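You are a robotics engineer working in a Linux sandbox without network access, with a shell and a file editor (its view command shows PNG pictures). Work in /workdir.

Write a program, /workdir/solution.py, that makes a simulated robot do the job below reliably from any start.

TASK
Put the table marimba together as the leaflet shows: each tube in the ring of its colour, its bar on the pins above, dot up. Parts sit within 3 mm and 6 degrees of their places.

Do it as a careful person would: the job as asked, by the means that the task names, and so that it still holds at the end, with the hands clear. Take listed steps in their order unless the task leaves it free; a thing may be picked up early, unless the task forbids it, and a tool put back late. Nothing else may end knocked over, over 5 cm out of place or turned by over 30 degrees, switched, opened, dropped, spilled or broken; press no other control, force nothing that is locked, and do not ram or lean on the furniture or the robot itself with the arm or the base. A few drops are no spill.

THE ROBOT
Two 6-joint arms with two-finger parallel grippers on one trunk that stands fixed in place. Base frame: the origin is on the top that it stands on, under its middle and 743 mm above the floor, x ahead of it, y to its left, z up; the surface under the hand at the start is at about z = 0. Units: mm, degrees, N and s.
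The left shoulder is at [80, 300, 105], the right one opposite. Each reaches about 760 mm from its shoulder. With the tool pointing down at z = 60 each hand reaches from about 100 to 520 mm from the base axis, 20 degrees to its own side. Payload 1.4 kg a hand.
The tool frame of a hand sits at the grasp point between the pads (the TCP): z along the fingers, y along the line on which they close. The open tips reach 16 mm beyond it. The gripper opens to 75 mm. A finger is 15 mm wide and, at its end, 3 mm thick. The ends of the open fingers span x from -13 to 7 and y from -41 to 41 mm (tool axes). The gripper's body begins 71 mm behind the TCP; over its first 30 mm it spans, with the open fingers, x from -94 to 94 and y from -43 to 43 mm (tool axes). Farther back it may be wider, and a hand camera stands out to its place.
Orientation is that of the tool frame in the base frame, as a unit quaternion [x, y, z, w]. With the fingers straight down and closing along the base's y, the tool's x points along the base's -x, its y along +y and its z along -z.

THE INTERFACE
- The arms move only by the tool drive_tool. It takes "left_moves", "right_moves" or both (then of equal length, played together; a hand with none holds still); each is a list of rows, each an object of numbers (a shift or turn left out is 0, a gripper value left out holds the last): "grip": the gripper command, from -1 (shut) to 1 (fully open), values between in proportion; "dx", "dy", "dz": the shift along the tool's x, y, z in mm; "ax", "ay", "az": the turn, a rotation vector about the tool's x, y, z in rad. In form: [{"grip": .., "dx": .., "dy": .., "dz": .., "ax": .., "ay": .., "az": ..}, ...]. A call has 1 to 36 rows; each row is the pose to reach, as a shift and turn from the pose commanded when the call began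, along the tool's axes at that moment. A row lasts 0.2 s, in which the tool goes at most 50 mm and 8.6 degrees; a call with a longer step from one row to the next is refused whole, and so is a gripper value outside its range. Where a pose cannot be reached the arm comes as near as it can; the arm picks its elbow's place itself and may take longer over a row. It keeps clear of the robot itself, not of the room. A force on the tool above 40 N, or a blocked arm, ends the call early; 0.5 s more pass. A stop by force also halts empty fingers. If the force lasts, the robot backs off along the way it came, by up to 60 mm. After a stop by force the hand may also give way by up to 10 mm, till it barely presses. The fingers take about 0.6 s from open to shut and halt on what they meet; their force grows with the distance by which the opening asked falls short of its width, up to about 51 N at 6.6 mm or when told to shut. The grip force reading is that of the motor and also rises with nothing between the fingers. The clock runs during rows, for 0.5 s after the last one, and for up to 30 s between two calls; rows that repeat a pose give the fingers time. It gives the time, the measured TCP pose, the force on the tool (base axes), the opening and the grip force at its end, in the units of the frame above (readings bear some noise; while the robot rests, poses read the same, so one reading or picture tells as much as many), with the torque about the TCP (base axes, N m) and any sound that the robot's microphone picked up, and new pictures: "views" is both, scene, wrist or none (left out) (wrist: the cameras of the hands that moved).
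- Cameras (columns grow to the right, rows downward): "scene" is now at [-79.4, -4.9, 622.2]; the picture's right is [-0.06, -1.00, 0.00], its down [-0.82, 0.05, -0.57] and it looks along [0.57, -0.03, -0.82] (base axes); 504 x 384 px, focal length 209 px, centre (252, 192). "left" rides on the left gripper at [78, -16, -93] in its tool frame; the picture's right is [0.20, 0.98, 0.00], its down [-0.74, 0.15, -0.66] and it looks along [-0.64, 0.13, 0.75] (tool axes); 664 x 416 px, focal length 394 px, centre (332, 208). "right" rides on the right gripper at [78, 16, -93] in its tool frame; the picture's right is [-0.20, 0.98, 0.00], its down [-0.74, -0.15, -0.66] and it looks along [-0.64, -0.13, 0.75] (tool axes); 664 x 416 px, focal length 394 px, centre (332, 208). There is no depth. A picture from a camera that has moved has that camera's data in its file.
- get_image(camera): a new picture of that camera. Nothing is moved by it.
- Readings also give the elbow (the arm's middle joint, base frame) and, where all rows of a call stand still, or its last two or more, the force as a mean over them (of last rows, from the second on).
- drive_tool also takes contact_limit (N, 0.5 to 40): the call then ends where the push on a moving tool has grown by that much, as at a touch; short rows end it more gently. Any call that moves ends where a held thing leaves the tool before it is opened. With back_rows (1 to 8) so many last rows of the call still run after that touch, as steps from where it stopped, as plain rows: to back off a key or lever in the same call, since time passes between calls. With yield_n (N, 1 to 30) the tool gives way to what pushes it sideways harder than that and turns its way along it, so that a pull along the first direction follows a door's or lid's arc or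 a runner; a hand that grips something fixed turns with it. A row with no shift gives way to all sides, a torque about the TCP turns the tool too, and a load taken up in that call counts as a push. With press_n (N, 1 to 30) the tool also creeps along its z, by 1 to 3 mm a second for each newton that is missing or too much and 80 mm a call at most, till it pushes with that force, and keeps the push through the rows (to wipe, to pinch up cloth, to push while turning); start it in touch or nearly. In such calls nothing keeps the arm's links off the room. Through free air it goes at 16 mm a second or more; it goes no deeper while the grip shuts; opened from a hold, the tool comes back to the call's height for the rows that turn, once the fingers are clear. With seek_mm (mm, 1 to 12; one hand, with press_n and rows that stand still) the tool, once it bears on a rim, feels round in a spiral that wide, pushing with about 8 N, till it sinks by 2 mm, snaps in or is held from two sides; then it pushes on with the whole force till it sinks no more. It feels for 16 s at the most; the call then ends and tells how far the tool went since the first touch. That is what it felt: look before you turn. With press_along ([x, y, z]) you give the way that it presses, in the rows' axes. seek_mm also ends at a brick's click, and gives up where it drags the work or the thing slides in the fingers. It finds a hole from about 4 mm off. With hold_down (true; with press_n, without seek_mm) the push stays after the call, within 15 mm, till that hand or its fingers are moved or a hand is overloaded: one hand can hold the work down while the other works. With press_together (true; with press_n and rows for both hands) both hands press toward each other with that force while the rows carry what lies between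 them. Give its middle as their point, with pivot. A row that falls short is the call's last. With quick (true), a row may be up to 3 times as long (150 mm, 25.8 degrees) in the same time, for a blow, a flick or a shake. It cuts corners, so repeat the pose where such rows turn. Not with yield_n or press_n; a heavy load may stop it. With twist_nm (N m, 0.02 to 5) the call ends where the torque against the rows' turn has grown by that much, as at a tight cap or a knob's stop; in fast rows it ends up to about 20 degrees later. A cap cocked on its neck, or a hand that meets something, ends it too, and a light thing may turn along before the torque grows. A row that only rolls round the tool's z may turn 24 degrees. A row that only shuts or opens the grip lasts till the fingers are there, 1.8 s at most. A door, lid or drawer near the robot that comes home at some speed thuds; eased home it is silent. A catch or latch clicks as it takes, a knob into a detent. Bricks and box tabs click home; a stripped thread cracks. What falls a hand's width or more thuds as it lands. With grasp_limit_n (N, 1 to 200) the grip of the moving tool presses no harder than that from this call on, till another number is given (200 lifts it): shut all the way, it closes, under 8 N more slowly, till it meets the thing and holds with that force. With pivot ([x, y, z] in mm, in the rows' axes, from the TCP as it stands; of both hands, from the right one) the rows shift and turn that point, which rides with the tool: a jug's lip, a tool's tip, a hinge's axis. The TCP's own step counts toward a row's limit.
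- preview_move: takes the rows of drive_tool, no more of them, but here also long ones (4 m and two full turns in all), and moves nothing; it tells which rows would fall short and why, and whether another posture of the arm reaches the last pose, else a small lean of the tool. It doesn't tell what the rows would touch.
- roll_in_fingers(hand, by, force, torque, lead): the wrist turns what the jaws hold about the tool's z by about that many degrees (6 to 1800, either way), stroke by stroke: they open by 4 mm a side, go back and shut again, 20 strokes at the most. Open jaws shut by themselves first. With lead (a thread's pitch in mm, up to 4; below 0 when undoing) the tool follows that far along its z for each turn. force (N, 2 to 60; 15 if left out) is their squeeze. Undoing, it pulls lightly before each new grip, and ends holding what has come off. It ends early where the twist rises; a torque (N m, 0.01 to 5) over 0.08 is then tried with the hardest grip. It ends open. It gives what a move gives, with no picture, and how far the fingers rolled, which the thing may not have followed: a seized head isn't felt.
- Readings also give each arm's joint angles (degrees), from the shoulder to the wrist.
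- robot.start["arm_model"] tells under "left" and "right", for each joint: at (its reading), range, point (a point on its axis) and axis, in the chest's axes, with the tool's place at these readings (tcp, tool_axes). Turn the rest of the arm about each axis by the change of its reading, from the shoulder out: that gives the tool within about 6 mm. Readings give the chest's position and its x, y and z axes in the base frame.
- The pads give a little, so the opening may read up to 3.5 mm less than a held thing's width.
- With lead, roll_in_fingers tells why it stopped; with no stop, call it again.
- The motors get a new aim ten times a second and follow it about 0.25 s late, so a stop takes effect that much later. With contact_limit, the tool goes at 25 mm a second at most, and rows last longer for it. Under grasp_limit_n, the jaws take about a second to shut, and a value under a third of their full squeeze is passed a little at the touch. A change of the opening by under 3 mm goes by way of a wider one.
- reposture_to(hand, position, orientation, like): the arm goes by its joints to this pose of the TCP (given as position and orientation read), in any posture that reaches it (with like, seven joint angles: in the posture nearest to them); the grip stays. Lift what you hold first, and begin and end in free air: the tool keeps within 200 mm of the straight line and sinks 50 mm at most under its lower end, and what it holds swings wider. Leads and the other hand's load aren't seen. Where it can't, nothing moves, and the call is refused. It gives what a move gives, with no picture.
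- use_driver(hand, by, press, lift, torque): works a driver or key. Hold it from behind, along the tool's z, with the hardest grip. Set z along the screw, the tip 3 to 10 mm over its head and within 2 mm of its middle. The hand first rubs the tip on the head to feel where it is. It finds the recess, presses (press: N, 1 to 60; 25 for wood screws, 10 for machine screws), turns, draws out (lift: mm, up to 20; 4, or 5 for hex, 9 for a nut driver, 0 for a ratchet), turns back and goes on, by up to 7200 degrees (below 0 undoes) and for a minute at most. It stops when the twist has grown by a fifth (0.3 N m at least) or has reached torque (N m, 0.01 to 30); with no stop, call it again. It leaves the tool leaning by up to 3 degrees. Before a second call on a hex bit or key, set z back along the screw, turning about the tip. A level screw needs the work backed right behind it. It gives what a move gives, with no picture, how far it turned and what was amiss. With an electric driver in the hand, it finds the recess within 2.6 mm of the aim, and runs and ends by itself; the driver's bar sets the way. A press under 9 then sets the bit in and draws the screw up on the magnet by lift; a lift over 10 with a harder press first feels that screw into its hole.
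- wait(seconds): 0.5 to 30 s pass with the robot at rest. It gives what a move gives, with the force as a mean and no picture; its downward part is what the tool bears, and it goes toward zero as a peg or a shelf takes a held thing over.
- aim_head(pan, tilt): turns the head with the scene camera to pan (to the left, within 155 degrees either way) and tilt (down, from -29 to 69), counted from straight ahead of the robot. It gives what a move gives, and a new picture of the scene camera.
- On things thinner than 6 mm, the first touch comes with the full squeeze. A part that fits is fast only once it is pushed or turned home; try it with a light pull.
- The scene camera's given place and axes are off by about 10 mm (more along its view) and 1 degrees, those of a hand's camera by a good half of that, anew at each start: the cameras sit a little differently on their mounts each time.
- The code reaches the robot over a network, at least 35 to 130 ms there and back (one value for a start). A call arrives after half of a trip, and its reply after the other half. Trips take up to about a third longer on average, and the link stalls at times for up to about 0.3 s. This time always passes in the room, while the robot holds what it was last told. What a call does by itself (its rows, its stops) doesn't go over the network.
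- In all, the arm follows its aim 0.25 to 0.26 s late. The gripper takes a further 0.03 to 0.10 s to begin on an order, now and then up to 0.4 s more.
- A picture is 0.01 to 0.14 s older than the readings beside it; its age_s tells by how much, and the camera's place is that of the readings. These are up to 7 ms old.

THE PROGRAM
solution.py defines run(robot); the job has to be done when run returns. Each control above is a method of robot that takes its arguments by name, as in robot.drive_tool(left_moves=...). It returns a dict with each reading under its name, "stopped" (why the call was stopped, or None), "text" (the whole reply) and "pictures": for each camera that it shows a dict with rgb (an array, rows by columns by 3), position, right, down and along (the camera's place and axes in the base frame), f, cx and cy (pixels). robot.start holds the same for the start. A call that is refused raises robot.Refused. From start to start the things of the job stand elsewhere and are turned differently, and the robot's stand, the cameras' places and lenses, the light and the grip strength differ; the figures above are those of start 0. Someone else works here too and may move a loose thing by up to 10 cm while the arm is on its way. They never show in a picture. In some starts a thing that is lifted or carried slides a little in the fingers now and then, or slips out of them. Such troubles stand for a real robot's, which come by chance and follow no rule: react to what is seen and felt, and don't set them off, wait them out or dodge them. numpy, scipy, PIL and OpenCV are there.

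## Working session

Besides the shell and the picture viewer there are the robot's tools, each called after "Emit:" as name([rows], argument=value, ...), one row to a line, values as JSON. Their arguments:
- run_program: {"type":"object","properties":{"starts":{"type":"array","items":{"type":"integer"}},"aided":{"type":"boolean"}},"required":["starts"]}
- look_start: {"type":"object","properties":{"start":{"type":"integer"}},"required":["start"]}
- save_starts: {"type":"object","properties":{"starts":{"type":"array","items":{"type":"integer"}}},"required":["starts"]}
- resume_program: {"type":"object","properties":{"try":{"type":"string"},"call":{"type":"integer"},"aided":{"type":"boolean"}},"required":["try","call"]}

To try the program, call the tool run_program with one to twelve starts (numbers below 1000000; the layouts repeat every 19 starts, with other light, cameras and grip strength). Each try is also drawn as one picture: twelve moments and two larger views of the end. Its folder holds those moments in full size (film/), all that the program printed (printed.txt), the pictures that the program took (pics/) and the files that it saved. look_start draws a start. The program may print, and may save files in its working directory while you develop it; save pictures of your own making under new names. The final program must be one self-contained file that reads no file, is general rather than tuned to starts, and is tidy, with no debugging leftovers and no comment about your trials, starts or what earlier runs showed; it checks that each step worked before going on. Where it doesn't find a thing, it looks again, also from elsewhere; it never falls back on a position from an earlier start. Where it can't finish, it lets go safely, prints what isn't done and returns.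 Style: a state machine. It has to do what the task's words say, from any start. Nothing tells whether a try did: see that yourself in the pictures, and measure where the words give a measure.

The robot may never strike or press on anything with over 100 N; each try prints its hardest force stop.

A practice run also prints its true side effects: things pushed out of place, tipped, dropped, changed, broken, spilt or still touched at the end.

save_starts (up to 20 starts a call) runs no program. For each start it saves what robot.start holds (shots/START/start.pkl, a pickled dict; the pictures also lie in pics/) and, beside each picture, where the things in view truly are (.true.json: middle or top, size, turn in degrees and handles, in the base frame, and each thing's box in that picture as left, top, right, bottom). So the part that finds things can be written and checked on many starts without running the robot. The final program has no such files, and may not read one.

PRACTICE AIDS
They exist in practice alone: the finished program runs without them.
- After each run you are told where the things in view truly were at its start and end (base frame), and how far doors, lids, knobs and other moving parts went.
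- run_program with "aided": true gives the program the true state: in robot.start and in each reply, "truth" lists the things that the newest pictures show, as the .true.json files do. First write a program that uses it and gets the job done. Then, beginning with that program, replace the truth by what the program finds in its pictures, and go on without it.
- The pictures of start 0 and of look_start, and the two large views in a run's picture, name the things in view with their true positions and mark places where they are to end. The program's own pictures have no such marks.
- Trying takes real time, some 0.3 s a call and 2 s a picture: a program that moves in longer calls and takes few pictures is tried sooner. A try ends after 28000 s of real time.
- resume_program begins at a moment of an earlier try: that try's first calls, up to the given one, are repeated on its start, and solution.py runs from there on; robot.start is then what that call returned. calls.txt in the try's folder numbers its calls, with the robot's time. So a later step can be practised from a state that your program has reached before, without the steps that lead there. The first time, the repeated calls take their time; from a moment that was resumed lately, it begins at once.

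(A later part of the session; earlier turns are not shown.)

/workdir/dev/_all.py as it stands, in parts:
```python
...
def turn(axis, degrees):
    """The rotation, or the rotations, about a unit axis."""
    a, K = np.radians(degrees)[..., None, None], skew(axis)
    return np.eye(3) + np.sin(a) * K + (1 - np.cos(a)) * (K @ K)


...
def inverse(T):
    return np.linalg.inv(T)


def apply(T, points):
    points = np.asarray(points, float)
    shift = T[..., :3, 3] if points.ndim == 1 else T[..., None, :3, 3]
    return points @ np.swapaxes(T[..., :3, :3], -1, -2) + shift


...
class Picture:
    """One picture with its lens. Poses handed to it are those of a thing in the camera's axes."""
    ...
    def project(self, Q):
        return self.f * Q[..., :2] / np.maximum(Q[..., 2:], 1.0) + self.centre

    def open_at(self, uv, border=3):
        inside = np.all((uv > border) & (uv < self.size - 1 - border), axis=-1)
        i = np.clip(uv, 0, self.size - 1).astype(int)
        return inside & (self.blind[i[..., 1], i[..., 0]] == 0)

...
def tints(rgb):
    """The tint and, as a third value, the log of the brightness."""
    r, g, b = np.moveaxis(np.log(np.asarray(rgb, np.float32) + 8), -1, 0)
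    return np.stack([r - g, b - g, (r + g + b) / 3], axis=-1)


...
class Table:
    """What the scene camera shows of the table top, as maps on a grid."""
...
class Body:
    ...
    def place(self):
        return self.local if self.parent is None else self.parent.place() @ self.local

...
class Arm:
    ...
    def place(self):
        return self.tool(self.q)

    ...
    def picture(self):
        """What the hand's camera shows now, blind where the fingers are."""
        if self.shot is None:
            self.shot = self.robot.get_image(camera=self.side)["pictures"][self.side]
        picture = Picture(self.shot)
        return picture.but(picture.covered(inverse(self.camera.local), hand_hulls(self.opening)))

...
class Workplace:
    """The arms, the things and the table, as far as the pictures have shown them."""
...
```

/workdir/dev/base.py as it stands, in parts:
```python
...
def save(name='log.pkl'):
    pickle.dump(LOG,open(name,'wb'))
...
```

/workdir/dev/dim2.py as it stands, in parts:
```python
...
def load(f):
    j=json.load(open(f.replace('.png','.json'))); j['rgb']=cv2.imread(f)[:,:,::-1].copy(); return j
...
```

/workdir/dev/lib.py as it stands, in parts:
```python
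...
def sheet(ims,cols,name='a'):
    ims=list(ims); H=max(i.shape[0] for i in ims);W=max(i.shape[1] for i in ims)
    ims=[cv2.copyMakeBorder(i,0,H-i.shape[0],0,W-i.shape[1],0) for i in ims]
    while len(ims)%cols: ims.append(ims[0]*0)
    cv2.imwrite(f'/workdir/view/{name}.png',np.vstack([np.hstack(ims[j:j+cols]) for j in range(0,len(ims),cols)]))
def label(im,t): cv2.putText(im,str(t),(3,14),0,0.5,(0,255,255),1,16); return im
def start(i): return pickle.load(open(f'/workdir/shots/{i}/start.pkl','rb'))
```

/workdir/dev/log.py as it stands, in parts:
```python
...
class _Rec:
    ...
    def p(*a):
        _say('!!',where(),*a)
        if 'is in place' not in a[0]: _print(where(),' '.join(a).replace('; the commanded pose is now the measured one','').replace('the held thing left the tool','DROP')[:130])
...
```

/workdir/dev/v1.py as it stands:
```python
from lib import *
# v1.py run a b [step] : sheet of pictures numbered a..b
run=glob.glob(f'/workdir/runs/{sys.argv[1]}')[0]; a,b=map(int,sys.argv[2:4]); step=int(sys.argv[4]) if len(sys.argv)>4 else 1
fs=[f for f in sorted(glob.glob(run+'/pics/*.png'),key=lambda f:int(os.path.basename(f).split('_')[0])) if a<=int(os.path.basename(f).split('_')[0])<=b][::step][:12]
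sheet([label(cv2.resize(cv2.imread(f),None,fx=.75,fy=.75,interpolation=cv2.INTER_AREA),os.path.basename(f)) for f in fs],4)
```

```bash
cd /workdir; cat src/37_table.py; cat runs/040_start70/trace.txt | head; cd dev; python v1.py 040_start70 1 10
```

```text
class Table:
    """What the scene camera shows of the table top, as maps on a grid."""

    STEP = 10.0
    GRID = np.stack(np.meshgrid(np.arange(-300, 1050, STEP), np.arange(-1000, 1000, STEP), 0, indexing="ij"), -1)[:, :, 0]

    def __init__(self):
        self.seen, self.bare, self.pale, self.wooden = np.zeros((4,) + self.GRID.shape[:2], bool)

    def read(self, picture, camera):
        colours = cv2.GaussianBlur(tints(picture.rgb), (0, 0), 0.6)
        Q = apply(inverse(camera), self.GRID)
        uv = picture.project(Q).astype(np.float32)
        seen = picture.open_at(uv) & (Q[..., 2] > 100)
        colours = cv2.remap(colours, uv, None, cv2.INTER_LINEAR)[seen]
        blue, bright = colours[:, 1] - colours[:, 0], colours[:, 2]
        usual = np.median(np.r_[blue[blue > 0.12], 0.35])
        self.seen |= seen
        self.bare[seen] = (blue > 0.3 * usual) & (colours[:, 1] > 0.02) & (bright > 3.9)
        self.pale[seen] = (blue < 0.3 * usual) & (blue > -0.45) & (bright > 4.4)
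        self.wooden[seen] = blue < -0.25

    def at(self, values, points):
        index = np.round((points[..., :2] - self.GRID[0, 0, :2]) / self.STEP).astype(int)
        index = np.clip(index, 0, np.array(values.shape) - 1)
        return values[index[..., 0], index[..., 1]]

    def room(self, blocked):
        """Each cell's distance from the nearest blocked patch; single cells don't count."""
        patches = cv2.morphologyEx(blocked.astype(np.uint8), cv2.MORPH_OPEN, np.ones((2, 2), np.uint8))
        return cv2.distanceTransform(1 - patches, cv2.DIST_L2, 5) * self.STEP

    def within(self, points):
        """The cells inside the convex hull of the points."""
        index = np.round((points[:, 1::-1] - self.GRID[0, 0, 1::-1]) / self.STEP).astype(np.int32)
        return cv2.fillConvexPoly(np.zeros(self.seen.shape, np.uint8), cv2.convexHull(index), 1) > 0

    def top(self, footholds):
        """The cells that count as table top: all between the footholds, and the bare patches that reach in there."""
        inner = self.within(footholds)
        _, patches = cv2.connectedComponents((self.room(~self.bare) > 25).astype(np.uint8))
        own = np.isin(patches, patches[inner & (patches > 0)])
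        foreign = self.room(self.room(self.bare | ~self.seen) > 45) < 75
        return self.within(np.r_[self.GRID[own], footholds]) & ~foreign | inner

    def border(self, yaws, depths, length):
        """The stretch where bare table gives way to something pale: its pose (x into that) and seen length."""
        across, best = np.arange(-1100, 1101, self.STEP), (None, 0.0)
        grid = np.stack(np.meshgrid(depths, across, 0, indexing="ij"), -1)[:, :, 0]
        for yaw in yaws:
            bare, pale = ([self.at(values, apply(turned(Z, yaw), grid + side * d * X)) for d in (7, 25)]
                          for values, side in ((self.bare, -1), (self.pale, 1)))
            behind = self.at(self.bare, apply(turned(Z, yaw), grid + 25 * X))
            step = (0.5 * (bare[0] & pale[0]) + 0.5 * (bare[1] & pale[1]) - behind).astype(np.float32)
            sums = cv2.blur(step, (int(length / self.STEP), 1), borderType=cv2.BORDER_CONSTANT) * length
            i = np.unravel_index(sums.argmax(), sums.shape)
            if sums[i] > best[1]:
                ties = across[sums[i[0]] > sums[i] - 12]
                best = (turned(Z, yaw) @ pose((depths[i[0]], ties.mean(), 0)), sums[i], np.ptp(ties))
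        return best

    def fences(self):
        """Solids for the wall and for the leaflet that leans before it, or None if they don't show."""
        wall, length, *_ = self.border(np.arange(-90, 91, 3.0), np.arange(300, 1050, self.STEP), 1400)
        if length < 300:
            return None
        depth = -inverse(wall)[0, 3]
        leaflet, length, *doubt = self.border(yaw_of(wall) + np.arange(-20, 21, 2.0),
                                              np.arange(depth - 400, depth - 180, self.STEP), LEAFLET_WIDTH)
        if length < 80:
            return None
        half = (LEAFLET_WIDTH + doubt[0]) / 2 + 10
        return (moved(wall, [box((-10, -3000, 0), (500, 3000, 1500))])
                + moved(leaflet @ turned(Y, 20), [box((-8, -half, -10), (130, half, 300))]))
[0 0s] wake
[2 10s] survey
     [3 11s] FOUND frame q 0.83 s 160 err [7.9 4.1 0. ] yaw 0.5
     [4 14s] track frame True q 0.80 s 180 err [2.9 6.5 0. ] yaw 0.5
     [5 16s] track frame True q 0.89 s 198 err [1.1 2.  0. ] yaw 0.0
     [6 18s] track frame True q 0.84 s 170 err [1.2 1.3 0. ] yaw -0.0
!! [6 18s] survey: the frame or the wall behind the table does not show
[6 18s] recover
Traceback (most recent call last):
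  File "solution.py", line 2520, in run
```

View /workdir/view/a.png

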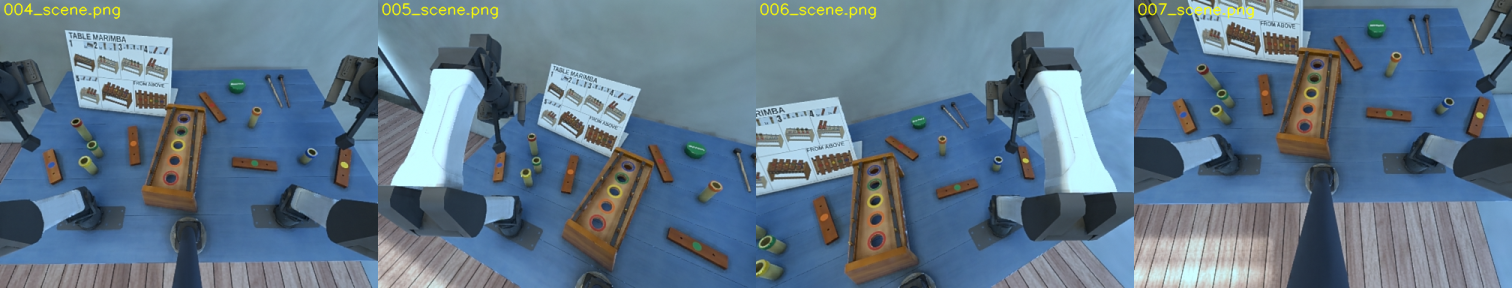

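Emit:
save_starts(starts=[70,71,72,73,74,75,76,77,78,79,80,81,82,83,84,85,86,87,88,89])

```text
shots/70: start.pkl, pics/000_scene.true.json, pics/000_right.true.json, pics/000_left.true.json
shots/71: start.pkl, pics/000_scene.true.json, pics/000_right.true.json, pics/000_left.true.json
shots/72: start.pkl, pics/000_scene.true.json, pics/000_right.true.json, pics/000_left.true.json
shots/73: start.pkl, pics/000_scene.true.json, pics/000_right.true.json, pics/000_left.true.json
shots/74: start.pkl, pics/000_scene.true.json, pics/000_right.true.json, pics/000_left.true.json
shots/75: start.pkl, pics/000_scene.true.json, pics/000_right.true.json, pics/000_left.true.json
shots/76: start.pkl, pics/000_scene.true.json, pics/000_right.true.json, pics/000_left.true.json
shots/77: start.pkl, pics/000_scene.true.json, pics/000_right.true.json, pics/000_left.true.json
shots/78: start.pkl, pics/000_scene.true.json, pics/000_right.true.json, pics/000_left.true.json
shots/79: start.pkl, pics/000_scene.true.json, pics/000_right.true.json, pics/000_left.true.json
shots/80: start.pkl, pics/000_scene.true.json, pics/000_right.true.json, pics/000_left.true.json
shots/81: start.pkl, pics/000_scene.true.json, pics/000_right.true.json, pics/000_left.true.json
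shots/82: start.pkl, pics/000_scene.true.json, pics/000_right.true.json, pics/000_left.true.json
shots/83: start.pkl, pics/000_scene.true.json, pics/000_right.true.json, pics/000_left.true.json
shots/84: start.pkl, pics/000_scene.true.json, pics/000_right.true.json, pics/000_left.true.json
shots/85: start.pkl, pics/000_scene.true.json, pics/000_right.true.json, pics/000_left.true.json
shots/86: start.pkl, pics/000_scene.true.json, pics/000_right.true.json, pics/000_left.true.json
shots/87: start.pkl, pics/000_scene.true.json, pics/000_right.true.json, pics/000_left.true.json
shots/88: start.pkl, pics/000_scene.true.json, pics/000_right.true.json, pics/000_left.true.json
shots/89: start.pkl, pics/000_scene.true.json, pics/000_right.true.json, pics/000_left.true.json
```

```bash
cd /workdir; ls shots | wc -l; ls dev; sed -n 1,40p src/10_geometry.py
```

```text
79
_all.py
base.py
c1.py
cal1.py
cal2.py
calls.py
col.pkl
col1.py
crop.py
d1.py
d10.py
d11.py
d12.py
d2.py
d3.py
d4.py
d5.py
d6.py
d7.py
d8.py
d9.py
data.py
dim1.py
dim2.py
dim3.py
dim4.py
dump.py
dv.py
e1.py
e10.py
e11.py
e12.py
e13.py
e14.py
e2.py
e3.py
e4.py
e5.py
e6.py
e7.py
e8.py
e9.py
ed.py
f1.py
fake.py
feas.py
feas2.py
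fing1.py
fing2.py
fing3.py
grid.py
h1.py
h2.py
k1.py
k2.py
kin.py
lab.pkl
lab1.py
layouts.py
lib.py
log.py
lying.pkl
mk.sh
mont.py
p1.py
p2.py
p3.py
pl1.py
pl2.py
plot.py
r1.py
r2.py
r3.py
r4.py
r5.py
r6.py
r7.py
resume.json
rp.py
s1.py
sfm1.py
sfm2.py
sn.py
snap.py
st1.py
st2.py
sub.py
t1.py
t10.py
t11.py
t12.py
t13.py
t14.py
t2.py
t3.py
t4.py
t5.py
t6.py
t7.py
t8.py
t9.py
tb1.py
tb2.py
top.py
v1.py
v2.py
v3.py
vis0.py
"""Puts the table marimba together: five tubes into their rings, then five bars onto their pins.

The arms' readings are off by degrees, so each step is steered by the hand's own camera: models of
the frame, the parts and the fingers are fitted to the edges in its pictures. Units: mm, degrees, N.
"""
import copy
import itertools
from collections import namedtuple

import cv2
import numpy as np
from scipy.linalg import block_diag
from scipy.spatial.transform import Rotation

X, Y, Z = np.eye(3)

# The leaflet's order, from the frame's red end to its blue end.
COLOURS = ("red", "orange", "yellow", "green", "blue")
TUBE_LENGTHS = (106.0, 94.0, 79.0, 70.0, 62.0)
BAR_LENGTHS = (190.0, 179.0, 168.0, 157.0, 146.0)

# The frame: origin on the table under its middle, x from the red end to the blue end.
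PITCH, SHELF_Z, RAIL_Z, PIN_Z = 56.0, 126.0, 141.0, 162.0
RING_OUT, RING_IN, PIN_RADIUS, RAIL_HALF = 22.35, 16.4, 2.0, 5.3
SHELF_HALF, END_IN, END_OUT, END_HALF, END_Z = 65.7, 148.5, 164.0, 85.0, 139.0
NODE = 0.276

# A tube: origin in the middle of its top, z up. A bar: origin in its dot, x along it, z up.
COLLAR_RADIUS, COLLAR_HEIGHT, COLLAR_RISE, TUBE_RADIUS, BORE_RADIUS = 18.0, 13.5, 12.2, 15.0, 11.7
FOOT_RADIUS = 12.5
BAR_HALF, BAR_THICK, DOT_RADIUS, HOLE_RADIUS = 18.0, 15.0, 12.0, 2.8
LEAFLET_WIDTH = 420.0


def unit(v):
    return v / np.maximum(np.linalg.norm(v, axis=-1, keepdims=True), 1e-9)


def skew(v):
    return np.cross(np.eye(3), v)
```

Emit:
save_starts(starts=[90,91,92,93,94,95,96,97,98,99,100,101,102,103,104,105,106,107,108,109])

```text
shots/90: start.pkl, pics/000_scene.true.json, pics/000_right.true.json, pics/000_left.true.json
shots/91: start.pkl, pics/000_scene.true.json, pics/000_right.true.json, pics/000_left.true.json
shots/92: start.pkl, pics/000_scene.true.json, pics/000_right.true.json, pics/000_left.true.json
shots/93: start.pkl, pics/000_scene.true.json, pics/000_right.true.json, pics/000_left.true.json
shots/94: start.pkl, pics/000_scene.true.json, pics/000_right.true.json, pics/000_left.true.json
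shots/95: start.pkl, pics/000_scene.true.json, pics/000_right.true.json, pics/000_left.true.json
shots/96: start.pkl, pics/000_scene.true.json, pics/000_right.true.json, pics/000_left.true.json
shots/97: start.pkl, pics/000_scene.true.json, pics/000_right.true.json, pics/000_left.true.json
shots/98: start.pkl, pics/000_scene.true.json, pics/000_right.true.json, pics/000_left.true.json
shots/99: start.pkl, pics/000_scene.true.json, pics/000_right.true.json, pics/000_left.true.json
shots/100: start.pkl, pics/000_scene.true.json, pics/000_right.true.json, pics/000_left.true.json
shots/101: start.pkl, pics/000_scene.true.json, pics/000_right.true.json, pics/000_left.true.json
shots/102: start.pkl, pics/000_scene.true.json, pics/000_right.true.json, pics/000_left.true.json
shots/103: start.pkl, pics/000_scene.true.json, pics/000_right.true.json, pics/000_left.true.json
shots/104: start.pkl, pics/000_scene.true.json, pics/000_right.true.json, pics/000_left.true.json
shots/105: start.pkl, pics/000_scene.true.json, pics/000_right.true.json, pics/000_left.true.json
shots/106: start.pkl, pics/000_scene.true.json, pics/000_right.true.json, pics/000_left.true.json
shots/107: start.pkl, pics/000_scene.true.json, pics/000_right.true.json, pics/000_left.true.json
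shots/108: start.pkl, pics/000_scene.true.json, pics/000_right.true.json, pics/000_left.true.json
shots/109: start.pkl, pics/000_scene.true.json, pics/000_right.true.json, pics/000_left.true.json
```

Emit:
save_starts(starts=[110,111,112,113,114,115,116,117,118,119,120,121,122,123,124,125,126,127,128,129])

```text
shots/110: start.pkl, pics/000_scene.true.json, pics/000_right.true.json, pics/000_left.true.json
shots/111: start.pkl, pics/000_scene.true.json, pics/000_right.true.json, pics/000_left.true.json
shots/112: start.pkl, pics/000_scene.true.json, pics/000_right.true.json, pics/000_left.true.json
shots/113: start.pkl, pics/000_scene.true.json, pics/000_right.true.json, pics/000_left.true.json
shots/114: start.pkl, pics/000_scene.true.json, pics/000_right.true.json, pics/000_left.true.json
shots/115: start.pkl, pics/000_scene.true.json, pics/000_right.true.json, pics/000_left.true.json
shots/116: start.pkl, pics/000_scene.true.json, pics/000_right.true.json, pics/000_left.true.json
shots/117: start.pkl, pics/000_scene.true.json, pics/000_right.true.json, pics/000_left.true.json
shots/118: start.pkl, pics/000_scene.true.json, pics/000_right.true.json, pics/000_left.true.json
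shots/119: start.pkl, pics/000_scene.true.json, pics/000_right.true.json, pics/000_left.true.json
shots/120: start.pkl, pics/000_scene.true.json, pics/000_right.true.json, pics/000_left.true.json
shots/121: start.pkl, pics/000_scene.true.json, pics/000_right.true.json, pics/000_left.true.json
shots/122: start.pkl, pics/000_scene.true.json, pics/000_right.true.json, pics/000_left.true.json
shots/123: start.pkl, pics/000_scene.true.json, pics/000_right.true.json, pics/000_left.true.json
shots/124: start.pkl, pics/000_scene.true.json, pics/000_right.true.json, pics/000_left.true.json
shots/125: start.pkl, pics/000_scene.true.json, pics/000_right.true.json, pics/000_left.true.json
shots/126: start.pkl, pics/000_scene.true.json, pics/000_right.true.json, pics/000_left.true.json
shots/127: start.pkl, pics/000_scene.true.json, pics/000_right.true.json, pics/000_left.true.json
shots/128: start.pkl, pics/000_scene.true.json, pics/000_right.true.json, pics/000_left.true.json
shots/129: start.pkl, pics/000_scene.true.json, pics/000_right.true.json, pics/000_left.true.json
```

Emit:
save_starts(starts=[130,131,132,133,134,135,136,137,138,139,140,141,142,143,144,145,146,147,148,149])

```text
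shots/130: start.pkl, pics/000_scene.true.json, pics/000_right.true.json, pics/000_left.true.json
shots/131: start.pkl, pics/000_scene.true.json, pics/000_right.true.json, pics/000_left.true.json
shots/132: start.pkl, pics/000_scene.true.json, pics/000_right.true.json, pics/000_left.true.json
shots/133: start.pkl, pics/000_scene.true.json, pics/000_right.true.json, pics/000_left.true.json
shots/134: start.pkl, pics/000_scene.true.json, pics/000_right.true.json, pics/000_left.true.json
shots/135: start.pkl, pics/000_scene.true.json, pics/000_right.true.json, pics/000_left.true.json
shots/136: start.pkl, pics/000_scene.true.json, pics/000_right.true.json, pics/000_left.true.json
shots/137: start.pkl, pics/000_scene.true.json, pics/000_right.true.json, pics/000_left.true.json
shots/138: start.pkl, pics/000_scene.true.json, pics/000_right.true.json, pics/000_left.true.json
shots/139: start.pkl, pics/000_scene.true.json, pics/000_right.true.json, pics/000_left.true.json
shots/140: start.pkl, pics/000_scene.true.json, pics/000_right.true.json, pics/000_left.true.json
shots/141: start.pkl, pics/000_scene.true.json, pics/000_right.true.json, pics/000_left.true.json
shots/142: start.pkl, pics/000_scene.true.json, pics/000_right.true.json, pics/000_left.true.json
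shots/143: start.pkl, pics/000_scene.true.json, pics/000_right.true.json, pics/000_left.true.json
shots/144: start.pkl, pics/000_scene.true.json, pics/000_right.true.json, pics/000_left.true.json
shots/145: start.pkl, pics/000_scene.true.json, pics/000_right.true.json, pics/000_left.true.json
shots/146: start.pkl, pics/000_scene.true.json, pics/000_right.true.json, pics/000_left.true.json
shots/147: start.pkl, pics/000_scene.true.json, pics/000_right.true.json, pics/000_left.true.json
shots/148: start.pkl, pics/000_scene.true.json, pics/000_right.true.json, pics/000_left.true.json
shots/149: start.pkl, pics/000_scene.true.json, pics/000_right.true.json, pics/000_left.true.json
```

Emit:
save_starts(starts=[150,151,152,153,154,155,156,157,158,159,160,161,162,163,164,165,166,167,168,169])

```text
shots/150: start.pkl, pics/000_scene.true.json, pics/000_right.true.json, pics/000_left.true.json
shots/151: start.pkl, pics/000_scene.true.json, pics/000_right.true.json, pics/000_left.true.json
shots/152: start.pkl, pics/000_scene.true.json, pics/000_right.true.json, pics/000_left.true.json
shots/153: start.pkl, pics/000_scene.true.json, pics/000_right.true.json, pics/000_left.true.json
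shots/154: start.pkl, pics/000_scene.true.json, pics/000_right.true.json, pics/000_left.true.json
shots/155: start.pkl, pics/000_scene.true.json, pics/000_right.true.json, pics/000_left.true.json
shots/156: start.pkl, pics/000_scene.true.json, pics/000_right.true.json, pics/000_left.true.json
shots/157: start.pkl, pics/000_scene.true.json, pics/000_right.true.json, pics/000_left.true.json
shots/158: start.pkl, pics/000_scene.true.json, pics/000_right.true.json, pics/000_left.true.json
shots/159: start.pkl, pics/000_scene.true.json, pics/000_right.true.json, pics/000_left.true.json
shots/160: start.pkl, pics/000_scene.true.json, pics/000_right.true.json, pics/000_left.true.json
shots/161: start.pkl, pics/000_scene.true.json, pics/000_right.true.json, pics/000_left.true.json
shots/162: start.pkl, pics/000_scene.true.json, pics/000_right.true.json, pics/000_left.true.json
shots/163: start.pkl, pics/000_scene.true.json, pics/000_right.true.json, pics/000_left.true.json
shots/164: start.pkl, pics/000_scene.true.json, pics/000_right.true.json, pics/000_left.true.json
shots/165: start.pkl, pics/000_scene.true.json, pics/000_right.true.json, pics/000_left.true.json
shots/166: start.pkl, pics/000_scene.true.json, pics/000_right.true.json, pics/000_left.true.json
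shots/167: start.pkl, pics/000_scene.true.json, pics/000_right.true.json, pics/000_left.true.json
shots/168: start.pkl, pics/000_scene.true.json, pics/000_right.true.json, pics/000_left.true.json
shots/169: start.pkl, pics/000_scene.true.json, pics/000_right.true.json, pics/000_left.true.json
```

Emit:
save_starts(starts=[170,171,172,173,174,175,176,177,178,179,180,181,182,183,184,185,186,187,188,189])

```text
shots/170: start.pkl, pics/000_scene.true.json, pics/000_right.true.json, pics/000_left.true.json
shots/171: start.pkl, pics/000_scene.true.json, pics/000_right.true.json, pics/000_left.true.json
shots/172: start.pkl, pics/000_scene.true.json, pics/000_right.true.json, pics/000_left.true.json
shots/173: start.pkl, pics/000_scene.true.json, pics/000_right.true.json, pics/000_left.true.json
shots/174: start.pkl, pics/000_scene.true.json, pics/000_right.true.json, pics/000_left.true.json
shots/175: start.pkl, pics/000_scene.true.json, pics/000_right.true.json, pics/000_left.true.json
shots/176: start.pkl, pics/000_scene.true.json, pics/000_right.true.json, pics/000_left.true.json
shots/177: start.pkl, pics/000_scene.true.json, pics/000_right.true.json, pics/000_left.true.json
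shots/178: start.pkl, pics/000_scene.true.json, pics/000_right.true.json, pics/000_left.true.json
shots/179: start.pkl, pics/000_scene.true.json, pics/000_right.true.json, pics/000_left.true.json
shots/180: start.pkl, pics/000_scene.true.json, pics/000_right.true.json, pics/000_left.true.json
shots/181: start.pkl, pics/000_scene.true.json, pics/000_right.true.json, pics/000_left.true.json
shots/182: start.pkl, pics/000_scene.true.json, pics/000_right.true.json, pics/000_left.true.json
shots/183: start.pkl, pics/000_scene.true.json, pics/000_right.true.json, pics/000_left.true.json
shots/184: start.pkl, pics/000_scene.true.json, pics/000_right.true.json, pics/000_left.true.json
shots/185: start.pkl, pics/000_scene.true.json, pics/000_right.true.json, pics/000_left.true.json
shots/186: start.pkl, pics/000_scene.true.json, pics/000_right.true.json, pics/000_left.true.json
shots/187: start.pkl, pics/000_scene.true.json, pics/000_right.true.json, pics/000_left.true.json
shots/188: start.pkl, pics/000_scene.true.json, pics/000_right.true.json, pics/000_left.true.json
shots/189: start.pkl, pics/000_scene.true.json, pics/000_right.true.json, pics/000_left.true.json
```

```bash
cd /workdir/dev; cat > c2.py <<'E'
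from lib import *
S=sorted(int(d) for d in os.listdir('/workdir/shots')); rows=[]
for i in S:
    st=start(i); p=Picture(st['pictures']['scene']); cam=p.told; col=cv2.GaussianBlur(tints(p.rgb),(0,0),0.6)
    tr={t['name']:t for t in json.load(open(f'/workdir/shots/{i}/pics/000_scene.true.json'))} if 0 else None
    R=turn(Z,-45.0 if i%19==17 else 0.)
    def samp(P):
        uv=p.project(apply(inverse(cam),P@R.T)).astype(int); ok=p.open_at(uv); return col[uv[ok,1],uv[ok,0]]
    g=lambda xs,ys,zs: np.array(list(itertools.product(xs,ys,zs)),float)
    tb=samp(g(np.arange(100,700,15),np.arange(-400,400,15),[0])); wl=samp(g([850],np.arange(-700,0,20),np.arange(30,250,20)))
    b=tb[:,1]-tb[:,0]; top=tb[b>np.percentile(b,50)]; T=np.median(top,axis=0); W=np.median(wl,axis=0)
    rows.append([i,*T,T[1]-T[0],*W,W[1]-W[0],np.percentile(wl[:,1]-wl[:,0],90)])
rows=np.array(rows); np.save('/tmp/cast.npy',rows)
print('table r b l blue | wall r b l blue p90'); print(np.percentile(rows[:,1:],[0,2,10,50,90,98,100],axis=0)); d=rows[:,4]-rows[:,8]; print('gap',np.percentile(d,[0,2,10,50,90,98,100]))
o=np.argsort(rows[:,4]); print(rows[np.r_[o[:5],o[-5:]]])
sheet([label(start(int(i))['pictures']['scene']['rgb'][:,:,::-1].copy(),int(i)) for i in rows[np.r_[o[:4],o[-4:]],0]],4)
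E
python c2.py
```

```text
numpy/_core/fromnumeric.py:3860: RuntimeWarning: Mean of empty slice.
  return _methods._mean(a, axis=axis, dtype=dtype,
numpy/_core/_methods.py:136: RuntimeWarning: invalid value encountered in divide
  ret = um.true_divide(
Traceback (most recent call last):
  File "/workdir/dev/c2.py", line 12, in <module>
    rows.append([i,*T,T[1]-T[0],*W,W[1]-W[0],np.percentile(wl[:,1]-wl[:,0],90)])
                                             ~~~~~~~~~~~~~^^^^^^^^^^^^^^^^^^^^
IndexError: index -1 is out of bounds for axis 0 with size 0
```

View /workdir/view/a.png

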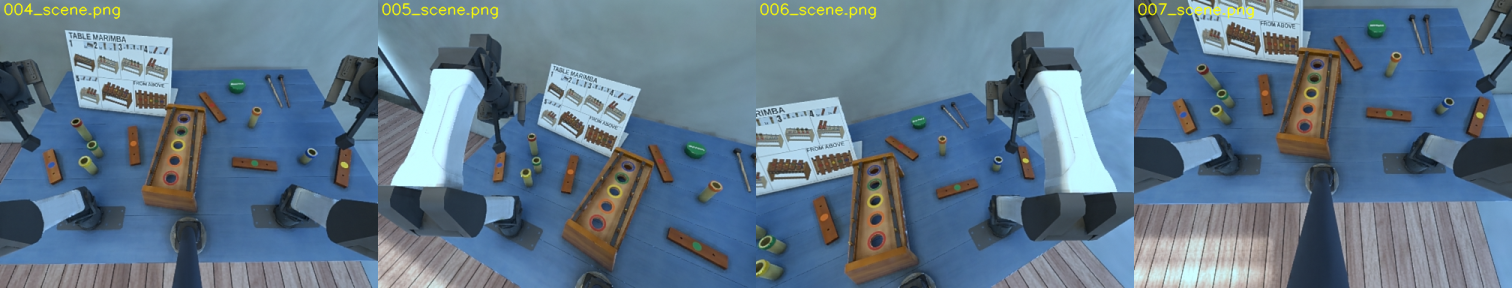

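```bash
cd /workdir/dev; sed -i 's/wl=samp(g(\[850\],np.arange(-700,0,20),np.arange(30,250,20)))/wl=samp(g([850],np.arange(-700,100,20),np.arange(30,250,20)))\n    if len(wl)<10: print("skip",i); continue/' c2.py; python c2.py
```

```text
skip 36
table r b l blue | wall r b l blue p90
[[-0.43  0.14  4.12  0.26 -0.2  -0.1   4.25 -0.18 -0.13]
 [-0.29  0.16  4.47  0.3  -0.06 -0.09  4.41 -0.16 -0.11]
 [-0.25  0.18  4.55  0.34 -0.02 -0.07  4.8  -0.12 -0.07]
 [-0.2   0.23  4.67  0.43  0.02 -0.02  4.96 -0.04  0.02]
 [-0.16  0.28  4.81  0.52  0.06  0.04  5.07  0.05  0.12]
 [-0.13  0.31  4.86  0.58  0.08  0.07  5.13  0.12  0.2 ]
 [-0.11  0.35  4.91  0.78  0.11  0.15  5.16  0.3   0.36]]
gap [0.31 0.4  0.43 0.47 0.5  0.52 0.54]
[[ 57.    -0.11   0.15   4.73   0.26   0.1   -0.08   4.96  -0.18  -0.13]
 [ 51.    -0.11   0.18   4.61   0.29   0.11  -0.07   4.91  -0.18  -0.12]
 [161.    -0.13   0.16   4.76   0.3    0.08  -0.09   5.1   -0.17  -0.12]
 [  4.    -0.16   0.14   4.59   0.3    0.03  -0.1    4.83  -0.13  -0.07]
 [171.    -0.14   0.16   4.86   0.3    0.07  -0.06   5.11  -0.13  -0.09]
 [  2.    -0.27   0.3    4.78   0.57  -0.01   0.06   5.     0.07   0.23]
 [160.    -0.3    0.29   4.78   0.59  -0.07   0.04   5.07   0.12   0.18]
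 [172.    -0.3    0.29   4.62   0.59  -0.07   0.06   4.89   0.13   0.19]
 [112.    -0.29   0.33   4.63   0.61  -0.15   0.15   4.73   0.3    0.33]
 [ 70.    -0.43   0.35   4.6    0.78  -0.2    0.09   4.91   0.29   0.36]]
```

View /workdir/view/a.png

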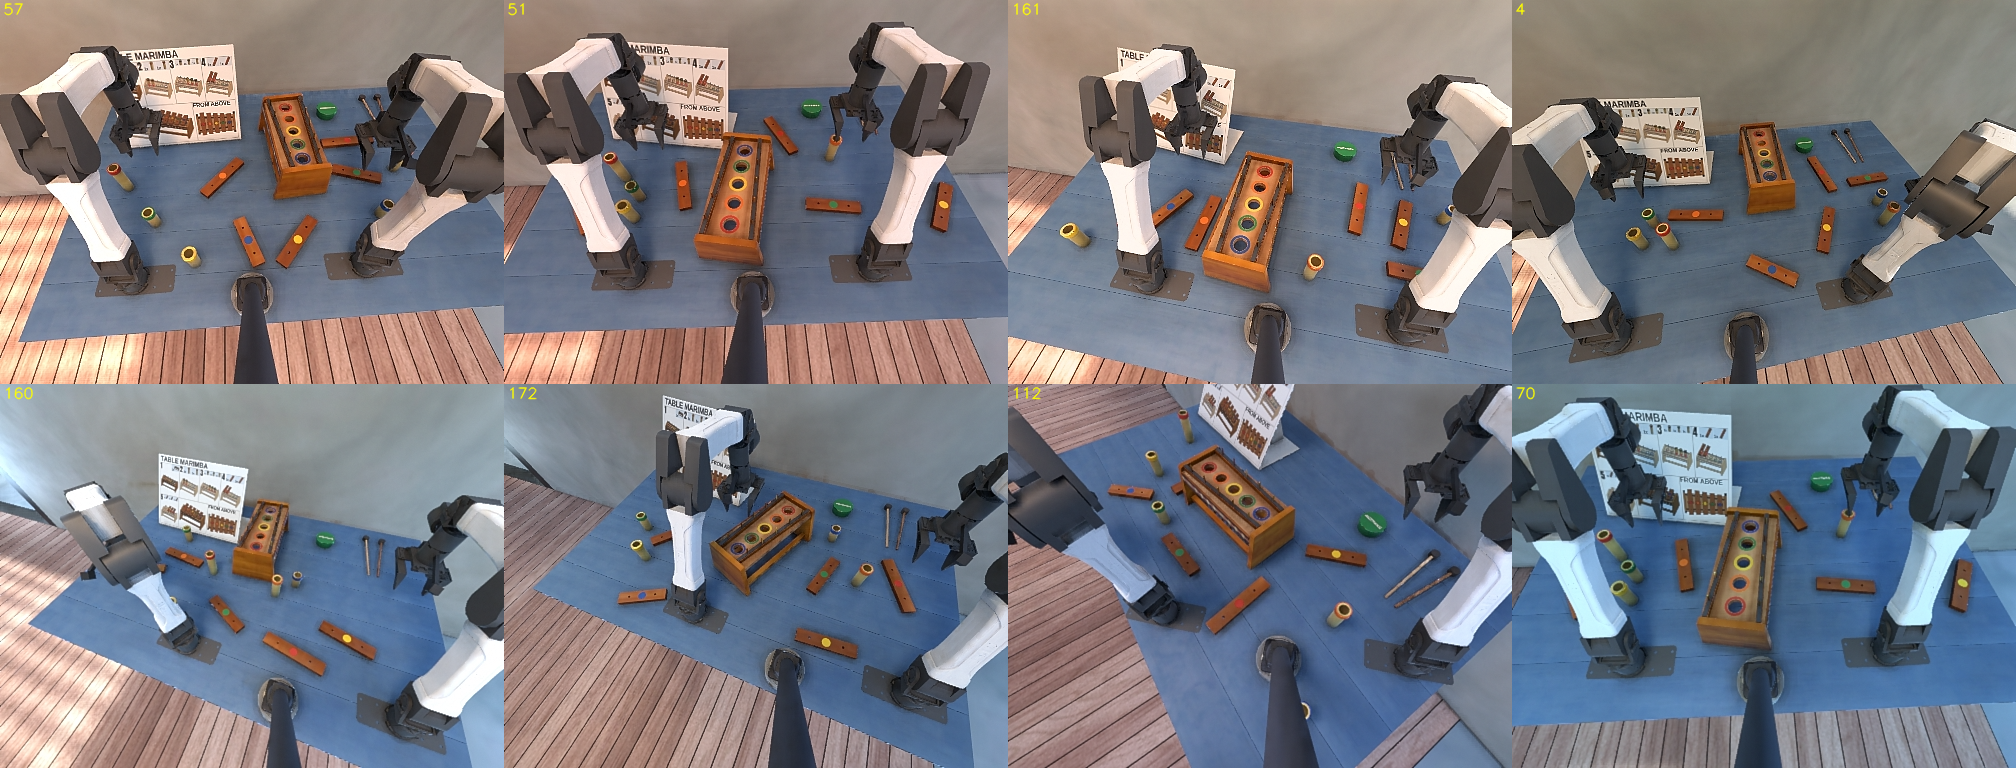

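```bash
cd /workdir/dev; cat > c3.py <<'E'
from lib import *
S=sorted(int(d) for d in os.listdir('/workdir/shots')); rows=[]
for i in S:
    st=start(i); w=Workplace(type('R',(),dict(start=st)))
    for k,a in enumerate(w.arms):
        p=a.picture(); cam=a.camera.place(); col=cv2.GaussianBlur(tints(p.rgb),(0,0),1.5)
        Q=apply(inverse(cam),Table.GRID); uv=p.project(Q); ok=p.open_at(uv)&(Q[...,2]>100)&(np.hypot(Table.GRID[...,0]-300,Table.GRID[...,1])<520)
        u=uv[ok].astype(int); c=col[u[:,1],u[:,0]]; b=c[:,1]-c[:,0]; T=np.median(c[b>np.percentile(b,50)],axis=0)
        m=cv2.erode(p.blind,np.ones((41,41),np.uint8))>0; F=np.median(col[m],axis=0)
        rows.append([i,k,*T,T[1]-T[0],*F,F[1]-F[0],ok.sum()])
rows=np.array(rows); print(np.percentile(rows[:,2:],[0,1,5,50,95,99,100],axis=0)); print('corr',np.corrcoef(rows[:,5],rows[:,9])[0,1], 'LR',np.corrcoef(rows[::2,5],rows[1::2,5])[0,1])
sc=np.load('/tmp/cast.npy'); m=np.isin(rows[::2,0],sc[:,0]); print('with scene',np.corrcoef(rows[::2,5][m],sc[:,4])[0,1])
o=np.argsort(rows[:,5]); sel=rows[np.r_[o[:4],o[-4:],np.argsort(rows[:,4])[[0,1,-2,-1]]]]; print(sel); print(rows[rows[:,0]==70])
sheet([label(cv2.resize(start(int(i))['pictures'][('left','right')[int(k)]]['rgb'][:,:,::-1],None,fx=.7,fy=.7),f'{i} {k}') for i,k in sel[:,:2]],4)
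E
python c3.py
```

```text
[[  -0.37    0.15    4.31    0.27   -0.16   -0.06    3.82   -0.17  336.  ]
 [  -0.33    0.17    4.41    0.31   -0.11   -0.04    3.9    -0.13  339.  ]
 [  -0.31    0.19    4.46    0.36   -0.08   -0.02    3.96   -0.08  344.  ]
 [  -0.24    0.27    4.66    0.51    0.      0.05    4.19    0.05  959.  ]
 [  -0.16    0.34    4.85    0.64    0.07    0.13    4.41    0.2   987.  ]
 [  -0.14    0.37    4.93    0.69    0.1     0.17    4.5     0.26  994.43]
 [  -0.11    0.38    5.      0.72    0.13    0.18    4.57    0.3  1206.  ]]
corr 0.8934336281391458 LR 0.4177979907475289
with scene 0.5307026793958527
[[123.     0.    -0.12   0.15   4.63   0.27   0.12  -0.06   4.17  -0.17 962.  ]
 [ 74.     1.    -0.11   0.17   4.84   0.28   0.08   0.     4.38  -0.08 958.  ]
 [ 57.     0.    -0.11   0.18   4.55   0.29   0.13  -0.03   3.95  -0.16 960.  ]
 [161.     0.    -0.14   0.16   4.72   0.3    0.1   -0.04   4.08  -0.13 963.  ]
 [184.     1.    -0.32   0.37   4.44   0.69  -0.09   0.15   4.     0.24 962.  ]
 [ 72.     1.    -0.33   0.38   4.67   0.7   -0.1    0.17   4.3    0.27 959.  ]
 [111.     1.    -0.35   0.36   4.53   0.71  -0.13   0.15   4.08   0.28 958.  ]
 [173.     1.    -0.37   0.35   4.61   0.72  -0.16   0.15   4.02   0.3  977.  ]
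 [ 23.     1.    -0.22   0.27   4.31   0.49   0.02   0.05   4.01   0.03 339.  ]
 [107.     0.    -0.26   0.25   4.34   0.51  -0.01   0.04   3.9    0.04 926.  ]
 [  9.     0.    -0.15   0.18   4.96   0.33   0.09  -0.01   4.52  -0.09 956.  ]
 [  8.     0.    -0.21   0.25   5.     0.46   0.05   0.01   4.57  -0.04 354.  ]]
[[ 70.     0.    -0.2    0.24   4.54   0.44   0.04   0.02   4.07  -0.02 927.  ]
 [ 70.     1.    -0.25   0.31   4.61   0.56  -0.     0.06   4.11   0.07 963.  ]]
```

View /workdir/view/a.png

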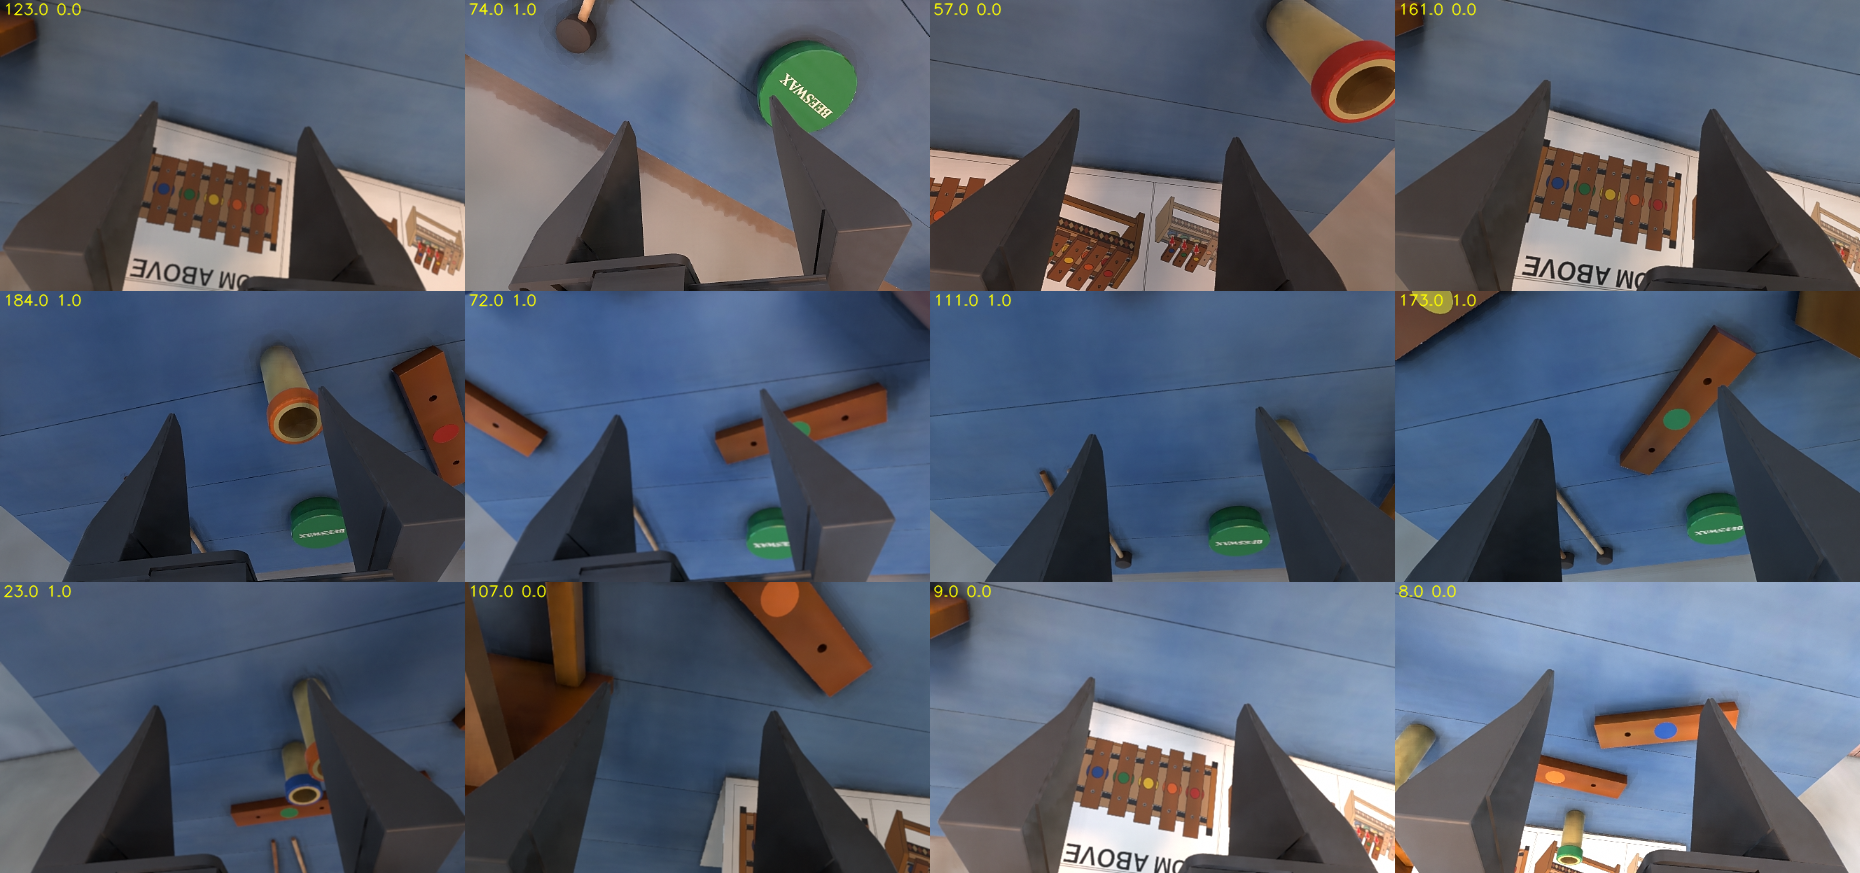

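```bash
cd /workdir/dev; cat > c4.py <<'E'
from lib import *
S=sorted(int(d) for d in os.listdir('/workdir/shots')); R={}
for i in S:
    st=start(i)
    for k in ('scene','left','right'):
        c=tints(cv2.blur(st['pictures'][k]['rgb'],(5,5)))[::4,::4].reshape(-1,3); b=c[:,1]-c[:,0]; R.setdefault(k,[]).append(np.median(c[b>np.percentile(b,75)],axis=0))
for k,v in R.items():
    v=np.array(v); print(k); print(np.percentile(np.c_[v,v[:,1]-v[:,0]],[0,5,50,95,100],axis=0).T)
    lay=np.array(S)%19; print(' by layout',np.array([np.median((v[:,1]-v[:,0])[lay==l]) for l in range(19)]))
E
python c4.py; grep -n "Picture(" ../src/*.py
```

```text
scene
[[-0.43 -0.25 -0.19 -0.12 -0.1 ]
 [ 0.13  0.15  0.22  0.28  0.34]
 [ 4.23  4.61  4.77  4.95  5.04]
 [ 0.25  0.29  0.4   0.52  0.77]]
 by layout [0.34 0.37 0.44 0.4  0.4  0.4  0.41 0.39 0.44 0.37 0.42 0.45 0.38 0.4  0.39 0.39 0.42 0.41 0.36]
left
[[-0.33 -0.28 -0.23 -0.17 -0.13]
 [ 0.17  0.2   0.26  0.32  0.4 ]
 [ 4.35  4.48  4.67  4.82  5.03]
 [ 0.32  0.38  0.49  0.6   0.73]]
 by layout [0.49 0.45 0.52 0.41 0.49 0.48 0.55 0.46 0.49 0.42 0.45 0.47 0.47 0.5  0.48 0.57 0.54 0.53 0.52]
right
[[-0.37 -0.33 -0.27 -0.21 -0.13]
 [ 0.19  0.24  0.3   0.36  0.38]
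 [ 4.39  4.48  4.66  4.86  4.93]
 [ 0.32  0.45  0.57  0.68  0.72]]
 by layout [0.5  0.55 0.59 0.56 0.57 0.64 0.57 0.54 0.59 0.52 0.58 0.6  0.52 0.58 0.59 0.61 0.61 0.53 0.53]
../src/50_arm.py:157:        picture = Picture(self.shot)
../src/50_arm.py:162:        picture = Picture(self.robot.start["pictures"][self.side])
../src/60_workplace.py:43:        picture = Picture(self.robot.aim_head(pan=pan, tilt=tilt)["pictures"]["scene"])
```

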